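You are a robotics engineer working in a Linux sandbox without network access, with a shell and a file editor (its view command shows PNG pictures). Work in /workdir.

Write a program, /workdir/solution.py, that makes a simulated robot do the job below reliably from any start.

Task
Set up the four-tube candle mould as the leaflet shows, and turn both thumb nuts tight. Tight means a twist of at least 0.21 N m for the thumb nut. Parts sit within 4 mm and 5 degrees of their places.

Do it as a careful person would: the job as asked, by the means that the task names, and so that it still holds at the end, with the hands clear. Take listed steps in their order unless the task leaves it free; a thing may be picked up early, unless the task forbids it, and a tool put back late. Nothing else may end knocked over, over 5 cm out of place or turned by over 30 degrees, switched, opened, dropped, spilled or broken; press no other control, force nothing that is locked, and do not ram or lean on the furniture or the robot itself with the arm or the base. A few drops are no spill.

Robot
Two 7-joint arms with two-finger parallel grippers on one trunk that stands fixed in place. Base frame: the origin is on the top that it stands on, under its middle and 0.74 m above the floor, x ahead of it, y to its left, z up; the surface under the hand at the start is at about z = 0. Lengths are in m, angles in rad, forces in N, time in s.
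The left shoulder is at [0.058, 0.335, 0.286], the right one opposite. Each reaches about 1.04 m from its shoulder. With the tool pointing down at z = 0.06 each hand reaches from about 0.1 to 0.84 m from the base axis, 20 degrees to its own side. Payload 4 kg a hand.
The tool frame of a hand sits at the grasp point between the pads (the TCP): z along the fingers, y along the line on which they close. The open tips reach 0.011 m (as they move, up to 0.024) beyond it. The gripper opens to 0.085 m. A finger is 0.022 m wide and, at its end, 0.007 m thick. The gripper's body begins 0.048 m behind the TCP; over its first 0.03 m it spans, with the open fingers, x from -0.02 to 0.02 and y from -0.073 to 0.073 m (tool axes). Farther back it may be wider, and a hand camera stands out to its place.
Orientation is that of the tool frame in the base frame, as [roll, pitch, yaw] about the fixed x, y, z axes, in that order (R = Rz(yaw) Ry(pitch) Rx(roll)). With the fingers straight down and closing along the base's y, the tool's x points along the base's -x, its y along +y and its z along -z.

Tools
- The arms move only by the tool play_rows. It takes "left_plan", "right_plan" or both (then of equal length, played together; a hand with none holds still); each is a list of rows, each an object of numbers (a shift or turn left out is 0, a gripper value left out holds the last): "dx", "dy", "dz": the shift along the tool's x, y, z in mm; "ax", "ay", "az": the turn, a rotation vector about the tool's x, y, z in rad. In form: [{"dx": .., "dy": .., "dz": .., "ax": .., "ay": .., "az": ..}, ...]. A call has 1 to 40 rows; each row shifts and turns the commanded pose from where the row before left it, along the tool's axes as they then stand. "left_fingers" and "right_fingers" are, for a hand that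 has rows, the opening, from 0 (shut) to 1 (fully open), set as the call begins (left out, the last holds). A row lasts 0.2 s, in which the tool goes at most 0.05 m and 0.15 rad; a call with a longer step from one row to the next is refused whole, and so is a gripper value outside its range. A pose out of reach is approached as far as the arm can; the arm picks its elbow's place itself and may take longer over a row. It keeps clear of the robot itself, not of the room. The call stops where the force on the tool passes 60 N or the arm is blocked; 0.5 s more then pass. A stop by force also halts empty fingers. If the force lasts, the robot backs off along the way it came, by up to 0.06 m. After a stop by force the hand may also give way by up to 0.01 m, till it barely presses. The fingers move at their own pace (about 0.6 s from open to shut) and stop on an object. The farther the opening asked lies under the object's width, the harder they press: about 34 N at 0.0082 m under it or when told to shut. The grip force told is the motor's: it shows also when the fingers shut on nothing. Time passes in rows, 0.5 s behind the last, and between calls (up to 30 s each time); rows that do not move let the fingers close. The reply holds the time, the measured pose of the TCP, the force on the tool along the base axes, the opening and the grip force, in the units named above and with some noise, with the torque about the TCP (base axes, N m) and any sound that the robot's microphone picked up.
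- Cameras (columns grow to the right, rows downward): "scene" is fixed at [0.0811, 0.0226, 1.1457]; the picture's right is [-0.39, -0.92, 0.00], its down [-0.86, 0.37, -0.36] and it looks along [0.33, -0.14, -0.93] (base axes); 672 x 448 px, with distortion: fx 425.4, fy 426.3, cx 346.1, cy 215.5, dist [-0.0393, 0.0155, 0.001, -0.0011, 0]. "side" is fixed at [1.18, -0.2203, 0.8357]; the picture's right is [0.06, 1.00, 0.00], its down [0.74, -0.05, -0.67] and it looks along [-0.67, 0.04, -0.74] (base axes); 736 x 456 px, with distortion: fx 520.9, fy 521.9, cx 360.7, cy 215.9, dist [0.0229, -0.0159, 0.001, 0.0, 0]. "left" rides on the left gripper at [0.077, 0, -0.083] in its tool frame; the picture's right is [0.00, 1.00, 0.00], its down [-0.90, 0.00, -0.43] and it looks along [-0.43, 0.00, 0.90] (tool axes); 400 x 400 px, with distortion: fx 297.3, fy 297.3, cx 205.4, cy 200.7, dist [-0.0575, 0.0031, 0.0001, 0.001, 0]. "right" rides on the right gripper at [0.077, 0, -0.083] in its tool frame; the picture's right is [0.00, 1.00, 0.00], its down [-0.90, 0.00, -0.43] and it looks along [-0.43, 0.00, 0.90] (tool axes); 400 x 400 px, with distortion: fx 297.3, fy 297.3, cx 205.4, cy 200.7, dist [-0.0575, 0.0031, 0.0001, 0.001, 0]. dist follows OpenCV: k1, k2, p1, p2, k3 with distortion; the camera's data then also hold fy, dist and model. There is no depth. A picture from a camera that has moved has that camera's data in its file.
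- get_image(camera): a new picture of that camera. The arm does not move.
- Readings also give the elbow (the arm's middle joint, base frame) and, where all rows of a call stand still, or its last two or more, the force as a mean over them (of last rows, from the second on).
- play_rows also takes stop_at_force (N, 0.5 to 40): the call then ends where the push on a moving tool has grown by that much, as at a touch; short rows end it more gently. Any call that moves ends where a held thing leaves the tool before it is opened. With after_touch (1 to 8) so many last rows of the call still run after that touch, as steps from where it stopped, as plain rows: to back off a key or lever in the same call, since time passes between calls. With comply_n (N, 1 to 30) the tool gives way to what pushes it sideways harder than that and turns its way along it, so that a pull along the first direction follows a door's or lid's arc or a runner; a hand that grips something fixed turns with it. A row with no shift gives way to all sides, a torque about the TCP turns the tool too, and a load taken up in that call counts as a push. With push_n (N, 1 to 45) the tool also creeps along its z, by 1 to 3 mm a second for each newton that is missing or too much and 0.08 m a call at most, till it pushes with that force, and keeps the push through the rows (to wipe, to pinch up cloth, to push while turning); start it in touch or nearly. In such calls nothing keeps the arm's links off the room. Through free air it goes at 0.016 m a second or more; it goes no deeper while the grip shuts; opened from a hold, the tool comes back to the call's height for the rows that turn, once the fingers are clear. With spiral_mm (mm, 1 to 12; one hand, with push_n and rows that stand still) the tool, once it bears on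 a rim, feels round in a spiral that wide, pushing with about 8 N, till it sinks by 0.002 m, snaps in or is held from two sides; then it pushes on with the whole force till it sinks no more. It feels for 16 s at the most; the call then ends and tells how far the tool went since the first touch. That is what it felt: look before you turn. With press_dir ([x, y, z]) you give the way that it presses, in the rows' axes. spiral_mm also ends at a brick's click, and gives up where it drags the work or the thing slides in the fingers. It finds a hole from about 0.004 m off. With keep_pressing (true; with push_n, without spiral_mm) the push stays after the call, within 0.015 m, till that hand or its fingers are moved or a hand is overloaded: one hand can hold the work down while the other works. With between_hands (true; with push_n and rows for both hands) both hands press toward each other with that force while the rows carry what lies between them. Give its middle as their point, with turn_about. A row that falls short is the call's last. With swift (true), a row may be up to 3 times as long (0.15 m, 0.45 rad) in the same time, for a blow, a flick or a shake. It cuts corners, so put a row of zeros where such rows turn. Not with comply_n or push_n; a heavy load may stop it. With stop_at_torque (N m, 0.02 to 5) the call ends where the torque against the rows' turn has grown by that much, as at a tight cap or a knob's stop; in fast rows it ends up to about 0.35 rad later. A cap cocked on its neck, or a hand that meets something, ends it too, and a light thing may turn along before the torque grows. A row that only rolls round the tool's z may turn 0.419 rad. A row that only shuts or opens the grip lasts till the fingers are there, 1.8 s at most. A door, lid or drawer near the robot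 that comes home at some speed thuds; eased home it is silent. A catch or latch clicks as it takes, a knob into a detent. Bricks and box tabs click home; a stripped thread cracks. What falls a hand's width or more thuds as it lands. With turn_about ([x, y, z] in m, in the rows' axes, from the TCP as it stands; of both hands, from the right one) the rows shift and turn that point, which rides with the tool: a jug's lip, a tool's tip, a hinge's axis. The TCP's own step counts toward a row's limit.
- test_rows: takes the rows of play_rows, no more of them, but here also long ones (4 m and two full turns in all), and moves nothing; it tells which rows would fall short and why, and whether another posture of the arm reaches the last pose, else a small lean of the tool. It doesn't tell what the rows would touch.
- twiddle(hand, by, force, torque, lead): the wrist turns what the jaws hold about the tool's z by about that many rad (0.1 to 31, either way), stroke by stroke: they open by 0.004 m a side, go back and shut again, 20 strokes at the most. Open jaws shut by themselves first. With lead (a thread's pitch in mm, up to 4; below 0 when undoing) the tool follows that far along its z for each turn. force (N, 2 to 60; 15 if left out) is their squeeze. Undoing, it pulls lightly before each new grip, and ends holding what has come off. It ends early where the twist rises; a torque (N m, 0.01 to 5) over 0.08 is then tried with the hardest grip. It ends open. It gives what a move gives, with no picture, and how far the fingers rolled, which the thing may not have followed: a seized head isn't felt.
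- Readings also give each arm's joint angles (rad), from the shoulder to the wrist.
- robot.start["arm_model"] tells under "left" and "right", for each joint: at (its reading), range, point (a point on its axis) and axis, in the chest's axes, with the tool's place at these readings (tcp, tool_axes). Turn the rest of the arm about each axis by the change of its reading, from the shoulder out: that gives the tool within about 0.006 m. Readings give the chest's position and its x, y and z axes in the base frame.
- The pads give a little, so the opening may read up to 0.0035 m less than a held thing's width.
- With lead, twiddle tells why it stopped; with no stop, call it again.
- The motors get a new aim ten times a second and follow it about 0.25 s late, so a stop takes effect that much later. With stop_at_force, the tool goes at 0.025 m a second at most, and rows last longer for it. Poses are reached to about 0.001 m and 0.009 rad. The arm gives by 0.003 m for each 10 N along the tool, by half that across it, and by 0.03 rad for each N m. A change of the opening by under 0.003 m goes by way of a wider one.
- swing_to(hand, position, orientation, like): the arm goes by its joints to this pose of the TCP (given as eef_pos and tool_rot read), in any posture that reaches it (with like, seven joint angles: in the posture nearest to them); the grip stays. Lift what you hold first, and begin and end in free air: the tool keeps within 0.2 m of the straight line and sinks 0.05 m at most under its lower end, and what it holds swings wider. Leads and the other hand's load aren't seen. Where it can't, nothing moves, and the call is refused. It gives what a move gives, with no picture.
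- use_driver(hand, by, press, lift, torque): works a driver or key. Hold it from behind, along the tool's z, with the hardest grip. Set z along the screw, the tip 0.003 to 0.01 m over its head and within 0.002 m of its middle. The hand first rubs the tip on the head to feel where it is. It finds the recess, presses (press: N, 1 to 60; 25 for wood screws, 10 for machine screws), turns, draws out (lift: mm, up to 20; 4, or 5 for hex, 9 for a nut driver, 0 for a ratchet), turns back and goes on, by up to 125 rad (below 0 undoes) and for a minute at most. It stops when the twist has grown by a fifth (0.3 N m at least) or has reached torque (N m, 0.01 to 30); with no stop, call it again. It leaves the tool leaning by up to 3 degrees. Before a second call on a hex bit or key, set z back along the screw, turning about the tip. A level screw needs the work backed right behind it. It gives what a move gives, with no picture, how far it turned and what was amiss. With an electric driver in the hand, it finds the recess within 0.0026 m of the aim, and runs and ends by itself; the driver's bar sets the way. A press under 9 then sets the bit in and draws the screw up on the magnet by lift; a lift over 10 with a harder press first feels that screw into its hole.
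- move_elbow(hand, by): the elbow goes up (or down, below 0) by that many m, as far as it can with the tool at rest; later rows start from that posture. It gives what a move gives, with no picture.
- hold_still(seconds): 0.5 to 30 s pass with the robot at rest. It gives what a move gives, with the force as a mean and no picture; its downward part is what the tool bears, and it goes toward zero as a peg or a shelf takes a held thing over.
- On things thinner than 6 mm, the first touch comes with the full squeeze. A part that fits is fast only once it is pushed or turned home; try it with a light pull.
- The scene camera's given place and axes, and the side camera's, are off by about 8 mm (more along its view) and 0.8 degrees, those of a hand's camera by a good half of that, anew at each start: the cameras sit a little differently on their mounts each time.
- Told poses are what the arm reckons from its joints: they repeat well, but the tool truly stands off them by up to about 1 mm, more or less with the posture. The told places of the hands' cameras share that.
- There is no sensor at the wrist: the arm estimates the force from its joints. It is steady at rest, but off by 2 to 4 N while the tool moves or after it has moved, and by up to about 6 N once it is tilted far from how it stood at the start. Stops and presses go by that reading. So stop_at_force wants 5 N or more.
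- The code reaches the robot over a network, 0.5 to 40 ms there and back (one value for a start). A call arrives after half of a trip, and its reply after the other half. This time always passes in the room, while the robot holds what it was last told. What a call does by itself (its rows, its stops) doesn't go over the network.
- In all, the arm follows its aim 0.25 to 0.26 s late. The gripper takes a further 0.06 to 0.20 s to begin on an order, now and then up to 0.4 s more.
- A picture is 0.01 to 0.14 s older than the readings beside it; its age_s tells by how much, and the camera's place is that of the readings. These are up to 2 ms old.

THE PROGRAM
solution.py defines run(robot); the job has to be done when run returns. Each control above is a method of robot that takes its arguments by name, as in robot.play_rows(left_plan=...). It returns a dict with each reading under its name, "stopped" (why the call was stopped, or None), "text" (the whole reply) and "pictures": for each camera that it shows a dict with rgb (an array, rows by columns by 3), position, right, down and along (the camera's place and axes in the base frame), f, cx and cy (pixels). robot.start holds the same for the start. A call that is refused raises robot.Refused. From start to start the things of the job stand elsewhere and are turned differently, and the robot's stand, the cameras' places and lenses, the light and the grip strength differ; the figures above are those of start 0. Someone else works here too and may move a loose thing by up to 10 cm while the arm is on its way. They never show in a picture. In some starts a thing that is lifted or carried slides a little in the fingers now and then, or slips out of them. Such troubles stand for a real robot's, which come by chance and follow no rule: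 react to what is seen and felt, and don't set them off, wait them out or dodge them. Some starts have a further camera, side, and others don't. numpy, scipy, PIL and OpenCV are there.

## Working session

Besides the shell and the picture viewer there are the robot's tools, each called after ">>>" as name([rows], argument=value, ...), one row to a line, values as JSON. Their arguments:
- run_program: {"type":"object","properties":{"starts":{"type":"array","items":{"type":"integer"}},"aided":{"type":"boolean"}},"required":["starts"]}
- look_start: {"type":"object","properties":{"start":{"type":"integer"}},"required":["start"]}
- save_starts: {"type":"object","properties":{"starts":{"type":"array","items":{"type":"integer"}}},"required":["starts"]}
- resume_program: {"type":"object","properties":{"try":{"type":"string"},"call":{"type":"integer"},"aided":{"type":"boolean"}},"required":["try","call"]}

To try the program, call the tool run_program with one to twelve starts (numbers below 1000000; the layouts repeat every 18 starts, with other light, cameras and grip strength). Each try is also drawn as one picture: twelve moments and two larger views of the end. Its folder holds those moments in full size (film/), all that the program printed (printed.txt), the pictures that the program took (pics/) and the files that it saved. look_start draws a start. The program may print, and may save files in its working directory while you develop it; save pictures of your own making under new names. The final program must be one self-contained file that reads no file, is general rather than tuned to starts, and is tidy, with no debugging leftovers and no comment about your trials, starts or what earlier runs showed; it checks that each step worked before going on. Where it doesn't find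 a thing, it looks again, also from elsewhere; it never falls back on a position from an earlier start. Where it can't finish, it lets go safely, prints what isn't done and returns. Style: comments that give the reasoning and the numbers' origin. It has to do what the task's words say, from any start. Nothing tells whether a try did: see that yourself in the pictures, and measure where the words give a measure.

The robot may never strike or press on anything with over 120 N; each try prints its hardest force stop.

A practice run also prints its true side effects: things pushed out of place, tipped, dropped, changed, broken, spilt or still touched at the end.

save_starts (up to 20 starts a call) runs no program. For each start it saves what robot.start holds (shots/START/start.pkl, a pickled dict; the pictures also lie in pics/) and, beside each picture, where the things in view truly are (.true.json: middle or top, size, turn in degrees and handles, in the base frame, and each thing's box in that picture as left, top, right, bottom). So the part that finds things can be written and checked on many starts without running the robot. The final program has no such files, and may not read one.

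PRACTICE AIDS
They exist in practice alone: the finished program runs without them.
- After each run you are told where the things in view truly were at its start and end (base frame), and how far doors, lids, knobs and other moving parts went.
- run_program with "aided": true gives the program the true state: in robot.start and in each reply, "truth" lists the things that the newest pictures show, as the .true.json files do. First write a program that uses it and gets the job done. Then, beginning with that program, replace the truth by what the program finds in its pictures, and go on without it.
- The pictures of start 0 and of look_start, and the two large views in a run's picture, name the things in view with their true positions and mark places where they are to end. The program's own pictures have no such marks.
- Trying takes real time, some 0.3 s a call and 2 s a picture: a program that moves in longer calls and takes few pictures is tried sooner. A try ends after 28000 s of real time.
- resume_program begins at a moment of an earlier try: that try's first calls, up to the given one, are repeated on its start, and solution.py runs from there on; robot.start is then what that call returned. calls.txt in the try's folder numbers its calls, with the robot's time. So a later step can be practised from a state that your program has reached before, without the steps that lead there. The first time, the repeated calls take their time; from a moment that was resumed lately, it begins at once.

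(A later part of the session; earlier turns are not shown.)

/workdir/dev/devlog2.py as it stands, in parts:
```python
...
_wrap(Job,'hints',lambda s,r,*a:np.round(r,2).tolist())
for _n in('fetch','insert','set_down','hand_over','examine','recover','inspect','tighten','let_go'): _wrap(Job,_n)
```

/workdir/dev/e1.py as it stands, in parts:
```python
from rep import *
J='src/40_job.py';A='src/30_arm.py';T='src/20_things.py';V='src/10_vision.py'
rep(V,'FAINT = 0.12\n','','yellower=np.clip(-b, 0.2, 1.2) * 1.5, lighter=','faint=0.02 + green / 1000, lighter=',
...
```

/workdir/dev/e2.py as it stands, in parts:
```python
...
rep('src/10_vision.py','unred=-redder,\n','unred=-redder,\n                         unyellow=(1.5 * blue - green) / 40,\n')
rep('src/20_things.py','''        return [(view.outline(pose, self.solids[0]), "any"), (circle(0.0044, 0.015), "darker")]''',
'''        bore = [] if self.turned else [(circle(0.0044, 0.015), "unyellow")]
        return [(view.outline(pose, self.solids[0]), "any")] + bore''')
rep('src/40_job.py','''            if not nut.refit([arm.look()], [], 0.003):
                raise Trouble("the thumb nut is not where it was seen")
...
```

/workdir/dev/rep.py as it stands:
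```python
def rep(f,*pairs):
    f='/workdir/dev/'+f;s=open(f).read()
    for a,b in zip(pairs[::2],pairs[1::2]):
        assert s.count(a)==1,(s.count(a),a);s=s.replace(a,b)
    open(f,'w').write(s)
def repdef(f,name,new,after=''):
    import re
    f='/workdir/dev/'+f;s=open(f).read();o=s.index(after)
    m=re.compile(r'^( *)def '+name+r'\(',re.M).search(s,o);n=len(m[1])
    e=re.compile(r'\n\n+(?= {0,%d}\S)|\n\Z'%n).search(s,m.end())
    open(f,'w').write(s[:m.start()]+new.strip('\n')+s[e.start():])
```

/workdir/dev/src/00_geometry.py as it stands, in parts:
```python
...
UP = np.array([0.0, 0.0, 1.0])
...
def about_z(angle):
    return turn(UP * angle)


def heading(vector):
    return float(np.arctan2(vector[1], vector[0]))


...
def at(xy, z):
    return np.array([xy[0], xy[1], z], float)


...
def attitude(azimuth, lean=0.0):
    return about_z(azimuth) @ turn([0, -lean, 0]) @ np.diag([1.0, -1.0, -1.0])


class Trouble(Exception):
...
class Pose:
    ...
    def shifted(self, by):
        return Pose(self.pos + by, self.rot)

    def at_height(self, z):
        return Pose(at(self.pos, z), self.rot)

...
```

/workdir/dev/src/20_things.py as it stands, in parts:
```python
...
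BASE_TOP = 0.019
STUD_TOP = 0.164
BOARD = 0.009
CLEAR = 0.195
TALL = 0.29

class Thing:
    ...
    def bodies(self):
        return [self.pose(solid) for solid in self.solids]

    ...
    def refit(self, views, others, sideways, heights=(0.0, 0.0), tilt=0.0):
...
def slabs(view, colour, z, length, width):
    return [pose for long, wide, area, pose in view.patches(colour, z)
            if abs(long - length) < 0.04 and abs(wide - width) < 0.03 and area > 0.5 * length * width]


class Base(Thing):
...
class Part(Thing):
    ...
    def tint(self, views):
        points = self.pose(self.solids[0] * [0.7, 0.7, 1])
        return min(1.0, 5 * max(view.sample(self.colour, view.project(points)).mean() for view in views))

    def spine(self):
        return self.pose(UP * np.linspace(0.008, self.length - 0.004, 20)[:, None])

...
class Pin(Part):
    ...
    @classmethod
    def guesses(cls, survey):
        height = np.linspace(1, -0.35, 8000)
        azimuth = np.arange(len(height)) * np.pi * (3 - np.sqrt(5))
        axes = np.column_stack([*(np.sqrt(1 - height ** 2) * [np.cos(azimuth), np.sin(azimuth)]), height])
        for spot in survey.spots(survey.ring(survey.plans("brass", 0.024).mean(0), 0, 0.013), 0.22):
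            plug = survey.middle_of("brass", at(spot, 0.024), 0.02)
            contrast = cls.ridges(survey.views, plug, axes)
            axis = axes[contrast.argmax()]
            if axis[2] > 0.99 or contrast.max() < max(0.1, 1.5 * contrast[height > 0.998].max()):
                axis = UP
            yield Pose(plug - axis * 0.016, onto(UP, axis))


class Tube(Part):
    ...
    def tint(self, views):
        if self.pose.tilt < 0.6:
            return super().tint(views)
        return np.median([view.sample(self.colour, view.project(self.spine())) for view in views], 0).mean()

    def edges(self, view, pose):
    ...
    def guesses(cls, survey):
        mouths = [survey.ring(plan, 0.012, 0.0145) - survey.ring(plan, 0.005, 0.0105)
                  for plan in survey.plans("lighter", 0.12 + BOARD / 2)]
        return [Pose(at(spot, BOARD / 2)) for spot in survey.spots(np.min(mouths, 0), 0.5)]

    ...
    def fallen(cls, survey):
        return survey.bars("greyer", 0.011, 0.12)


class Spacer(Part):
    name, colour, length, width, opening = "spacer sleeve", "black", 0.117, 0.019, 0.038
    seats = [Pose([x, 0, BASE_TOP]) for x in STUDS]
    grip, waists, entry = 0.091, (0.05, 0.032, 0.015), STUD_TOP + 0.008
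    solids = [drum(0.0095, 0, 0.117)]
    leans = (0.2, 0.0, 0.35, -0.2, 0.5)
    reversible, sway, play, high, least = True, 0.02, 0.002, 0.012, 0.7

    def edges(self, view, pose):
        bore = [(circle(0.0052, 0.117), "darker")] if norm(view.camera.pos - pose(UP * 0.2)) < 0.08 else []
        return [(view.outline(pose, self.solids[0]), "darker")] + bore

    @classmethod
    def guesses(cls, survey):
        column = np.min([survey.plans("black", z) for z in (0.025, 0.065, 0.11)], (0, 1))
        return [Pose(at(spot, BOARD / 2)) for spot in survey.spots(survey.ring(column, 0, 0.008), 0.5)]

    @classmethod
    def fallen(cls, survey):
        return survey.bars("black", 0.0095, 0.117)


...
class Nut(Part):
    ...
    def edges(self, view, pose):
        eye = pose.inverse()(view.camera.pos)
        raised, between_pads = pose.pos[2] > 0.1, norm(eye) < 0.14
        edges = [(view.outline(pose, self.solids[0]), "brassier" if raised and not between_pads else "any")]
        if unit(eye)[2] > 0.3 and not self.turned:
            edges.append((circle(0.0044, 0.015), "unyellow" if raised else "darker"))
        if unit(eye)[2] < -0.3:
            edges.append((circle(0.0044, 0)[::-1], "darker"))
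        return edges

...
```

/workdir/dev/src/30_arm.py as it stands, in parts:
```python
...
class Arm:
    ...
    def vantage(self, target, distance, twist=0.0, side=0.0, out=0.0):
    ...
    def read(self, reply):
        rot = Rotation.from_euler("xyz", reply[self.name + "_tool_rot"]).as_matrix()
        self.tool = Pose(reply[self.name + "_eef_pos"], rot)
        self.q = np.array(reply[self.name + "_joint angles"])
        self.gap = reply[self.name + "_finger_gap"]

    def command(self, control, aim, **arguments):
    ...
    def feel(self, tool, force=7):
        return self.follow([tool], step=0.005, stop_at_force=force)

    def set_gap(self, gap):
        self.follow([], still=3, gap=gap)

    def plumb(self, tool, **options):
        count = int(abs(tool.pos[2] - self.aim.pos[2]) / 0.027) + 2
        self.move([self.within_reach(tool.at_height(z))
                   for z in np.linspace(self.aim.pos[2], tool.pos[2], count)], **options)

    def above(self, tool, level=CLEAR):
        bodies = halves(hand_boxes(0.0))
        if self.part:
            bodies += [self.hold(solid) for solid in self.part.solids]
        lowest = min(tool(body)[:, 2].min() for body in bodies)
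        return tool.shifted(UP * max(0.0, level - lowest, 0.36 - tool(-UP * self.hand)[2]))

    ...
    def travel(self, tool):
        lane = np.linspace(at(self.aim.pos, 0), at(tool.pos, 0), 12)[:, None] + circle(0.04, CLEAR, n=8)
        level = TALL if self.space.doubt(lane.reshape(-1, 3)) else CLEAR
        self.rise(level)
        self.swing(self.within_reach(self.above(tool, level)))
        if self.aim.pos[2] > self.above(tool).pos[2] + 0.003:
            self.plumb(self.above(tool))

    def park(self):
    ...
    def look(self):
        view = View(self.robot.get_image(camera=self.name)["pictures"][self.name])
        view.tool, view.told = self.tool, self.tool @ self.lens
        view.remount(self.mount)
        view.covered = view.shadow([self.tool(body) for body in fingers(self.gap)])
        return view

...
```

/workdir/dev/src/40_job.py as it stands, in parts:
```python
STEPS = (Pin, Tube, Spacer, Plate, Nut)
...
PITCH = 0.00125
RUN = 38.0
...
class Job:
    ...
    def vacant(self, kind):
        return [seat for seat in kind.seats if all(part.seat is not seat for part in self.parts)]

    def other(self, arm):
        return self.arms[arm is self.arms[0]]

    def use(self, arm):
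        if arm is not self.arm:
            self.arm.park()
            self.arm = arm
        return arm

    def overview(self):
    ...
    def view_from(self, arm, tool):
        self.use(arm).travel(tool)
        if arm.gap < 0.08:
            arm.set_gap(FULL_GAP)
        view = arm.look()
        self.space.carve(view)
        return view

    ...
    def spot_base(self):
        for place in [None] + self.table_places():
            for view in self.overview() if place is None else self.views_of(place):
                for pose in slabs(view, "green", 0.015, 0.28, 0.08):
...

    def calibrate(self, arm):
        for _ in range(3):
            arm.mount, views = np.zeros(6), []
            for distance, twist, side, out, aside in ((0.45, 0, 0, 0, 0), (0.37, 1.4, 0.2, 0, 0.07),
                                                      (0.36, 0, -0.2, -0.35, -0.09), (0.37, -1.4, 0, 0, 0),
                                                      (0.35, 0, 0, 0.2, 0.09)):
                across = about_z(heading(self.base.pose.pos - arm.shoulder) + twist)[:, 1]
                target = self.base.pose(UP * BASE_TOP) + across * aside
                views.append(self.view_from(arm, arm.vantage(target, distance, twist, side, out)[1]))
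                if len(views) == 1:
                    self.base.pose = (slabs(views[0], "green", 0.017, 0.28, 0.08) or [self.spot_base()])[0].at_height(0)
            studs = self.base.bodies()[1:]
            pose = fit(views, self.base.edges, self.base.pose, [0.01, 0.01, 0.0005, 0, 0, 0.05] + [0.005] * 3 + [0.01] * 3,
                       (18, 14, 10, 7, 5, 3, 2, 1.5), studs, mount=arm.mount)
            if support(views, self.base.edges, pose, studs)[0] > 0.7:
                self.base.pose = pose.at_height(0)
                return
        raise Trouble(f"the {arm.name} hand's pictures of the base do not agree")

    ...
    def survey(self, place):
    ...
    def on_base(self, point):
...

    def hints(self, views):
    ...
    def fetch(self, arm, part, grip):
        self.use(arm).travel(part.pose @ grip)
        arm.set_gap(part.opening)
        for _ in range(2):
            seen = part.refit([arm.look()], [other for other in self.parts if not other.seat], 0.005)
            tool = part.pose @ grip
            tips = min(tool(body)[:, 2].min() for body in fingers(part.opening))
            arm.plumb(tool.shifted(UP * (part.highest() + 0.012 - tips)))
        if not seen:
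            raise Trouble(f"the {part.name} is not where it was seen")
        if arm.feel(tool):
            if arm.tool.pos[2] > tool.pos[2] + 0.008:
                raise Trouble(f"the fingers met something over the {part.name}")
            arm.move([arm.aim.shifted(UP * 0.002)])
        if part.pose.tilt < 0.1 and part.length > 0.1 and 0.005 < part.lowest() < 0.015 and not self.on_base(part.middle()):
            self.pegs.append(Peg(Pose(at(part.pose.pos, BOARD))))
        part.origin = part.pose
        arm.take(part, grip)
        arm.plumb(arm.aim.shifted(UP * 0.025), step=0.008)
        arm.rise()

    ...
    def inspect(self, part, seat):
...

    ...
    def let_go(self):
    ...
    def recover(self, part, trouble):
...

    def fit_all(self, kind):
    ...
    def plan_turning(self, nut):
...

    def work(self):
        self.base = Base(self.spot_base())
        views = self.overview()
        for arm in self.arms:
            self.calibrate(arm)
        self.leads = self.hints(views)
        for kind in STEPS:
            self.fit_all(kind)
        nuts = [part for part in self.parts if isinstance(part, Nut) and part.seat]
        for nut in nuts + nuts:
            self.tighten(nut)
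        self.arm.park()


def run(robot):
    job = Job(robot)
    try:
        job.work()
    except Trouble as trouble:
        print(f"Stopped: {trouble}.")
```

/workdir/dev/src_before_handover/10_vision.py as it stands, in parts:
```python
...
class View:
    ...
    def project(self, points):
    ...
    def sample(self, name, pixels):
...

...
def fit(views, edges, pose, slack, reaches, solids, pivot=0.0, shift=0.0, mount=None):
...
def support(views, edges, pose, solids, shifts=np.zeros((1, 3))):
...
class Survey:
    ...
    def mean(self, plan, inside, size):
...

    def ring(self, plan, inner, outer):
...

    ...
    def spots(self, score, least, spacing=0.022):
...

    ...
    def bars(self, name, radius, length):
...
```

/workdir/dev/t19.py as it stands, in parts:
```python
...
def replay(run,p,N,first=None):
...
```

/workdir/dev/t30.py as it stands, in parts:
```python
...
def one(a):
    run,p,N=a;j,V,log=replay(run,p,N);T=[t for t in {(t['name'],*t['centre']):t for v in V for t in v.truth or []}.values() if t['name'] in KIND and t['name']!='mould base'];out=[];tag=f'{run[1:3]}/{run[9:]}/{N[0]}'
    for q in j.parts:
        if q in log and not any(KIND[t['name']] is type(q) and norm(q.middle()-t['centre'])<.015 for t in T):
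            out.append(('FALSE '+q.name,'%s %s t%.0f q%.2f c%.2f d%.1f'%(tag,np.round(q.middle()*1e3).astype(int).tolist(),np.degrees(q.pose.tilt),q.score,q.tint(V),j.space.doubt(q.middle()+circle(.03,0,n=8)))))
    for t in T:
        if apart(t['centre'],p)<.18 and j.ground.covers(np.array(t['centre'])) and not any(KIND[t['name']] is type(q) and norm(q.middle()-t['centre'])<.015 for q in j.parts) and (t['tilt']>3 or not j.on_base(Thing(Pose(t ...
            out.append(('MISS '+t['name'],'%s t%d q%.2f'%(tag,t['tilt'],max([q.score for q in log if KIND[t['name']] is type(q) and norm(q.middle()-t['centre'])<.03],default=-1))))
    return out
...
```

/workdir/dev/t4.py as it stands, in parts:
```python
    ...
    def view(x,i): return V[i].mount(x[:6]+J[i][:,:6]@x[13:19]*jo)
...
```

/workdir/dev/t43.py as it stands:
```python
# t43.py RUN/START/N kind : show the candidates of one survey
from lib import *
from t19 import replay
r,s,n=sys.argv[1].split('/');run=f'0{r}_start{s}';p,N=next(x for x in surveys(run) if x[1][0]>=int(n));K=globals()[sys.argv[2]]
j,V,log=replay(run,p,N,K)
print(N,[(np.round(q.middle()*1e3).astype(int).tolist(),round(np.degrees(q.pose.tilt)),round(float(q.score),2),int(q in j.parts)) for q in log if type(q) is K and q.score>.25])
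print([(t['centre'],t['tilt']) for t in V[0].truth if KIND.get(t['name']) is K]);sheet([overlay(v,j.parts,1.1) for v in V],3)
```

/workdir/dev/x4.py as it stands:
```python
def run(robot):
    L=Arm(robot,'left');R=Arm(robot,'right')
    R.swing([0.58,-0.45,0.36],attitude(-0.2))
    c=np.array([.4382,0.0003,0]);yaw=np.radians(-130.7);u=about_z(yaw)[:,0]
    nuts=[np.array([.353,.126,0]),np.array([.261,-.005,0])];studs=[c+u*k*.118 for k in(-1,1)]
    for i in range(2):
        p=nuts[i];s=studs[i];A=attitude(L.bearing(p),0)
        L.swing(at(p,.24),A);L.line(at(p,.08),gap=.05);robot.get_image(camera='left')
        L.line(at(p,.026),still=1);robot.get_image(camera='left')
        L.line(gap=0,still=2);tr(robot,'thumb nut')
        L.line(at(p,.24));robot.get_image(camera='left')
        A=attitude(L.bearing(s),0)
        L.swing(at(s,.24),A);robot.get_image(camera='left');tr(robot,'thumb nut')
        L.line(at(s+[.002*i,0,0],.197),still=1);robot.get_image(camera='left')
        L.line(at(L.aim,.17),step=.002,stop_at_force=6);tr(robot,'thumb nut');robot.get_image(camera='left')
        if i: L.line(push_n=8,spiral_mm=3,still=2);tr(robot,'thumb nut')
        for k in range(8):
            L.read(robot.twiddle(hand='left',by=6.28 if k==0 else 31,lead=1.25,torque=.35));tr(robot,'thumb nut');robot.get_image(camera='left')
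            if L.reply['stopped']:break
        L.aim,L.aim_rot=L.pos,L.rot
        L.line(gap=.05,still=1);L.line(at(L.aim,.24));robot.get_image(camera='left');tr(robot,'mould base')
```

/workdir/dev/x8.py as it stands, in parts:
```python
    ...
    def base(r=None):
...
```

```bash
cd /workdir/dev && python3 - <<'EOF'
from rep import *
T='src/20_things.py';J='src/40_job.py';A='src/30_arm.py'
rep(T,'''    def guesses(cls, survey):
        mouths''','''    def guesses(cls, survey, level=BOARD / 2):
        mouths''','0.12 + BOARD / 2)]','0.12 + level)]','Pose(at(spot, BOARD / 2)) for spot in survey.spots(np.min','Pose(at(spot, level)) for spot in survey.spots(np.min',
'return survey.bars("greyer", 0.011, 0.12)','return chain(cls.guesses(survey, PERCH), survey.bars("greyer", 0.011, 0.12))',
'''    def guesses(cls, survey):
        column''','''    def guesses(cls, survey, level=BOARD / 2):
        column''','"black", z) for z in (0.025, 0.065, 0.11)','"black", level + z) for z in (0.02, 0.06, 0.105)',
'Pose(at(spot, BOARD / 2)) for spot in survey.spots(survey.ring(column','Pose(at(spot, level)) for spot in survey.spots(survey.ring(column',
'return survey.bars("black", 0.0095, 0.117)','return chain(cls.guesses(survey, PERCH), survey.bars("black", 0.0095, 0.117))',
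'BOARD = 0.009\n','BOARD = 0.009\nPERCH = 0.023\n','and not self.turned:','and (between_pads or not raised):')
repdef(J,'calibrate','''
    def calibrate(self, arm):
        arm.mount, views = np.zeros(6), []
        for distance, twist, side, out, aside in ((0.45, 0, 0, 0, 0), (0.37, 1.4, 0.2, 0, 0.07),
                                                  (0.36, 0, -0.2, -0.35, -0.09), (0.37, -1.4, 0, 0, 0),
                                                  (0.35, 0, 0, 0.2, 0.09)):
            across = about_z(heading(self.base.pose.pos - arm.shoulder) + twist)[:, 1]
            target = self.base.pose(UP * BASE_TOP) + across * aside
            views.append(self.view_from(arm, arm.vantage(target, distance, twist, side, out)[1]))
            if len(views) == 1:
                self.base.pose = (slabs(views[0], "green", 0.017, 0.28, 0.08) or [self.spot_base()])[0].at_height(0)
        studs = self.base.bodies()[1:]
        pose = fit(views, self.base.edges, self.base.pose, [0.01, 0.01, 0.0005, 0, 0, 0.05] + [0.005] * 3 + [0.01] * 3,
                   (18, 14, 10, 7, 5, 3, 2, 1.5), studs, mount=arm.mount)
        if support(views, self.base.edges, pose, studs)[0] < 0.7:
            raise Trouble(f"the {arm.name} hand's pictures of the base do not agree")
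        self.base.pose = pose.at_height(0)
''')
rep(J,'''        for _ in range(2):
            seen = part.refit([arm.look()], [other for other in self.parts if not other.seat], 0.005)
''','''        for _ in range(2):
            known = part.pose
            seen = part.refit([arm.look()], [other for other in self.parts if not other.seat], 0.005)
            part.pose = part.pose.shifted(known.axis * (known.axis @ (known.pos - part.pose.pos)))
''')
repdef(J,'tighten','''
    def screw(self, nut):
        self.inspect(nut, nut.seat)
        arm, azimuth = self.plan_turning(nut)
        self.use(arm).travel(Pose(nut.pose.pos, attitude(azimuth)))
        arm.set_gap(0.043)
        nut.refit([arm.look()], [], 0.002)
        tool = Pose(nut.pose(UP * 0.0255), attitude(azimuth))
        arm.plumb(tool.shifted(UP * 0.02))
        if arm.feel(tool) and arm.tool.pos[2] > tool.pos[2] + 0.006:
            raise Trouble("the fingers met something over the thumb nut")
        reply = arm.command("twiddle", None, hand=arm.name, by=float(np.clip(RUN + 2 - nut.turned, 3, 15)),
                            lead=PITCH * 1000, torque=float(np.interp(nut.turned - RUN, [5, 14], [0.31, 0.24])))
        nut.turned += reply["fingers rolled"]
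        firm = "torque asked" in (reply["stopped"] or "")
        if firm and nut.turned < RUN / 2 and nut.pose.pos[2] > nut.seat.pos[2] - 0.003:
            arm.command("twiddle", None, hand=arm.name, by=-max(nut.turned, 1.0), lead=-PITCH * 1000, torque=0.4)
            raise Trouble("the thumb nut binds before it is down")
        arm.plumb(arm.above(arm.aim), step=0.015)
        return firm

    def tighten(self, seat):
        for _ in range(12):
            self.fit_all(Nut)
            nut = next(part for part in self.parts if part.seat is seat)
            try:
                if self.screw(nut):
                    return self.tight.add(seat)
            except Trouble as trouble:
                self.recover(nut, trouble)
        raise Trouble("a thumb nut does not come tight")
''')
repdef(J,'work','''
    def work(self):
        self.base = Base(persist(self.spot_base))
        views = self.overview()
        for arm in self.arms:
            persist(self.calibrate, arm)
        self.leads = self.hints(views)
        for kind in STEPS:
            persist(self.fit_all, kind)
        for seat in Nut.seats * 2:
            persist(self.tighten, seat)

    def undone(self):
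        missing = [f"{len(self.vacant(kind))} x {kind.name} not in place" for kind in STEPS if self.vacant(kind)]
        loose = len(Nut.seats) - len(self.tight)
        return missing + [f"{loose} x thumb nut not tight"] * bool(loose)
''')
s=open(J).read();s=s[:s.index('def run(robot)')]+'''def persist(step, *arguments):
    for _ in range(2):
        try:
            return step(*arguments)
        except Trouble as trouble:
            print(f"Trying again: {trouble}.")
    return step(*arguments)


def run(robot):
    job = Job(robot)
    try:
        job.work()
    except Trouble as trouble:
        print(f"Stopped: {trouble}.")
        with suppress(Trouble):
            job.let_go()
    with suppress(Trouble):
        job.arm.park()
    undone = job.undone()
    print(f"Not done: {', '.join(undone)}." if undone else "The mould is set up and both thumb nuts are tight.")
''';open(J,'w').write(s)
rep('devlog2.py',"'tighten'","'tighten','screw'")
EOF
./tw 020_start199 020_start206 | cut -c1-150 | head -20; cat tw; grep -B2 "\] twidd" ../runs/020_start199/log.txt | grep -c stopped
```

```text
020_start199
     q 0.90 z  true 0.0 z 157 yaw 64
#418 [716] twidd r {by: 15.0, torque: 0.33} p [ 495. -189.1 171.1] g 44.1 0.1 rolled: 14.992 strokes: 6
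     q 0.86 z 146.9 true 0.0 z 154 yaw -73
#432 [800] twidd r {by: 15.0, torque: 0.33} p [ 494.7 -189. 169. ] g 44.4 0.1 rolled: 14.992 strokes: 6
     q 0.79 z 144.7 true 0.0 z 151 yaw 147
#446 [854] twidd r {by: 10.016, torque: 0.33} p [ 494.6 -189.3 169.2] g 45.3 0.1 rolled: 7.889 strokes: 4 stopped:  rose to the to
     q 0.92 z 148.4 true 0.0 z 157 yaw 128
#462 [940] twidd l {by: 15.0, torque: 0.33} p [610. 16.9 170.8] g 44.4 0.1 rolled: 14.992 strokes: 6
     q 0.86 z 144.7 true 0.0 z 154 yaw -11
#476 [1022] twidd l {by: 15.0, torque: 0.33} p [609.7 16.9 168.7] g 44.1 0.1 rolled: 14.992 strokes: 6
     q 0.90 z 143.1 true 0.0 z 151 yaw -152
#490 [1086] twidd l {by: 10.016, torque: 0.33} p [609.6 16.7 166.8] g 45.3 0.0 rolled: 7.924 strokes: 5 stopped:  rose to the torq
     q 0.88 z 141.4 true 0.0 z 149 yaw 43
#505 [1124] twidd r {by: 3.0, torque: 0.33} p [ 494.5 -190.6 166.8] g 44.1 0.0 rolled: 0.017 strokes: 2 stopped:  rose to the torq
020_start206
     q 0.92 z 149.8 true 0.0 z 157 yaw 110
#456 [784] twidd r {by: 15.0, torque: 0.33} p [625.9 -41.6 173. ] g 45.1 0.1 rolled: 14.992 strokes: 6
     q 0.85 z 147.5 true 0.0 z 154 yaw -30
#470 [865] twidd r {by: 15.0, torque: 0.33} p [626.9 -43. 169.5] g 45.1 0.1 rolled: 14.992 strokes: 6
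#!/bin/bash
for r in "$@"; do echo $r; sed -n '/>> tighten/,$p' /workdir/runs/$r/log.txt | grep -e twidd -e "FIT confirm thumb" -e TROUBLE | sed -e "s/  */ /g; s/ r \[.* g / g /; s/ q \[.*\] fingers//; s/'//g; s/lead: 1.25, //; s/the twist at the wrist//; s/.*FIT confirm thumb nut \(q [0-9.]*\) at \[.* \([0-9.]*\) *\] d .*ttilt/     \1 z \2 true/" | cut -c1-130; done
10
```

```bash
cd /workdir/dev && python3 - <<'EOF'
from rep import *
J='src/40_job.py'
rep(J,'+ 9):','+ 5):','''    def tighten(self, seat):
''','''    def tighten(self, seat):
        self.tight.discard(seat)
''','range(12):','range(8):')
repdef(J,'persist','''
def persist(step, *arguments):
    try:
        return step(*arguments)
    except Trouble as trouble:
        print(f"Trying once more: {trouble}.")
        return step(*arguments)
''')
EOF
export OMP_NUM_THREADS=1; python3 t24.py 0 2 3 4 5 6 8 9 10 11 12 13 14 15 16 17 | grep -c -e "--"; python3 -m pyflakes --version 2>/dev/null; python3 t43.py 21/209/260 Spacer; python3 t30.py 019 020_start199 020_start206; ./build
```

```text
0
[264, 266, 268] [([174, 181, 67], 0, 0.97, 1), ([285, 136, 63], 0, 0.42, 0), ([174, 181, 67], 0, 0.97, 0), ([285, 136, 85], 0, 0.51, 0), ([476, 56, 16], 90, 0.28, 0), ([464, 10, 16], 90, 0.26, 0)]
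[([0.285, 0.136, 0.086], 0), ([0.173, 0.18, 0.068], 0)]
multiprocessing.pool.RemoteTraceback: 
"""
Traceback (most recent call last):
  File "/workdir/dev/t30.py", line 11, in one
    if apart(t['centre'],p)<.18 and j.ground.covers(np.array(t['centre'])) and not any(KIND[t['name']] is type(q) and norm(q.middle()-t['centre'])<.015 for q in j.parts) and (t['tilt']>3 or not j.on_base(Thing(Pose(t['centre'])))):
                                                                                                                                                                                                  ~~~~~~~~~^^^^^^^^^^^^^^^^^^^^^^^^^^
  File "/workdir/dev/src/40_job.py", line 144, in on_base
    x, y, _ = abs(self.base.pose.inverse()(point))
                  ~~~~~~~~~~~~~~~~~~~~~~~~^^^^^^^
  File "/workdir/dev/src/00_geometry.py", line 69, in __call__
    return np.asarray(points) @ self.rot.T + self.pos
           ~~~~~~~~~~~~~~~~~~~^~~~~~~~~~~~
ValueError: matmul: Input operand 0 does not have enough dimensions (has 0, gufunc core with signature (n?,k),(k,m?)->(n?,m?) requires 1)
"""

The above exception was the direct cause of the following exception:

Traceback (most recent call last):
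  File "/workdir/dev/t30.py", line 22, in <module>
    for o in Pool(2).map(one,A):
             ~~~~~~~~~~~^^^^^^^
ValueError: matmul: Input operand 0 does not have enough dimensions (has 0, gufunc core with signature (n?,k),(k,m?)->(n?,m?) requires 1)
```

```bash
cd /workdir/dev && python3 - <<'EOF'
from rep import *
T='src/20_things.py'
rep('t30.py',"j.on_base(Thing(Pose(t['centre'])))","j.on_base(np.array(t['centre']))","replay(run,p,N)","replay(run,p,N,globals().get(os.environ.get('K','')))")
rep(T,'''        if self.pose.tilt < 0.6:
            return super().tint(views)
        return np.median([view.sample(self.colour, view.project(self.spine())) for view in views], 0).mean()
''','''        return super().tint(views) if self.pose.tilt < 0.6 else self.fill(views)
''','''    def spine(self):''','''    def fill(self, views):
        return np.median([view.sample(self.colour, view.project(self.spine())) for view in views], 0).mean()

    def spine(self):''','0.012, 0.7\n','0.012, 0.5\n    tint = Part.fill\n')
EOF
export OMP_NUM_THREADS=1; K=Spacer python3 t30.py 019 020_start199 020_start206 020_start209
```

```text
78 surveys
FALSE spacer sleeve 1 19/205/489 [501, 62, 59] t0 q0.96 c1.00 d0.0
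FALSE thumb nut 2 19/201/451 [409, 324, 8] t0 q0.77 c1.00 d0.2; 19/205/489 [321, 60, 9] t0 q0.72 c1.00 d0.0
FALSE top plate 2 19/201/451 [298, 169, 31] t0 q0.96 c1.00 d0.0; 19/205/489 [311, 213, 32] t0 q0.91 c1.00 d0.0
FALSE tube 1 19/201/451 [425, 87, 60] t0 q0.77 c0.84 d0.0
MISS mould tube 10 19/201/367 t95 q-1.00; 19/201/427 t95 q-1.00; 19/205/321 t90 q-1.00; 20/209/134 t90 q-1.00; 20/209/298 t90 q-1.00
MISS spacer sleeve 1 20/209/228 t111 q0.45
MISS wick pin 1 19/201/213 t0 q0.56
```

```bash
cd /workdir/dev && ./build && grep -c "_drop_work" ../solution.py
```

```text
0
```

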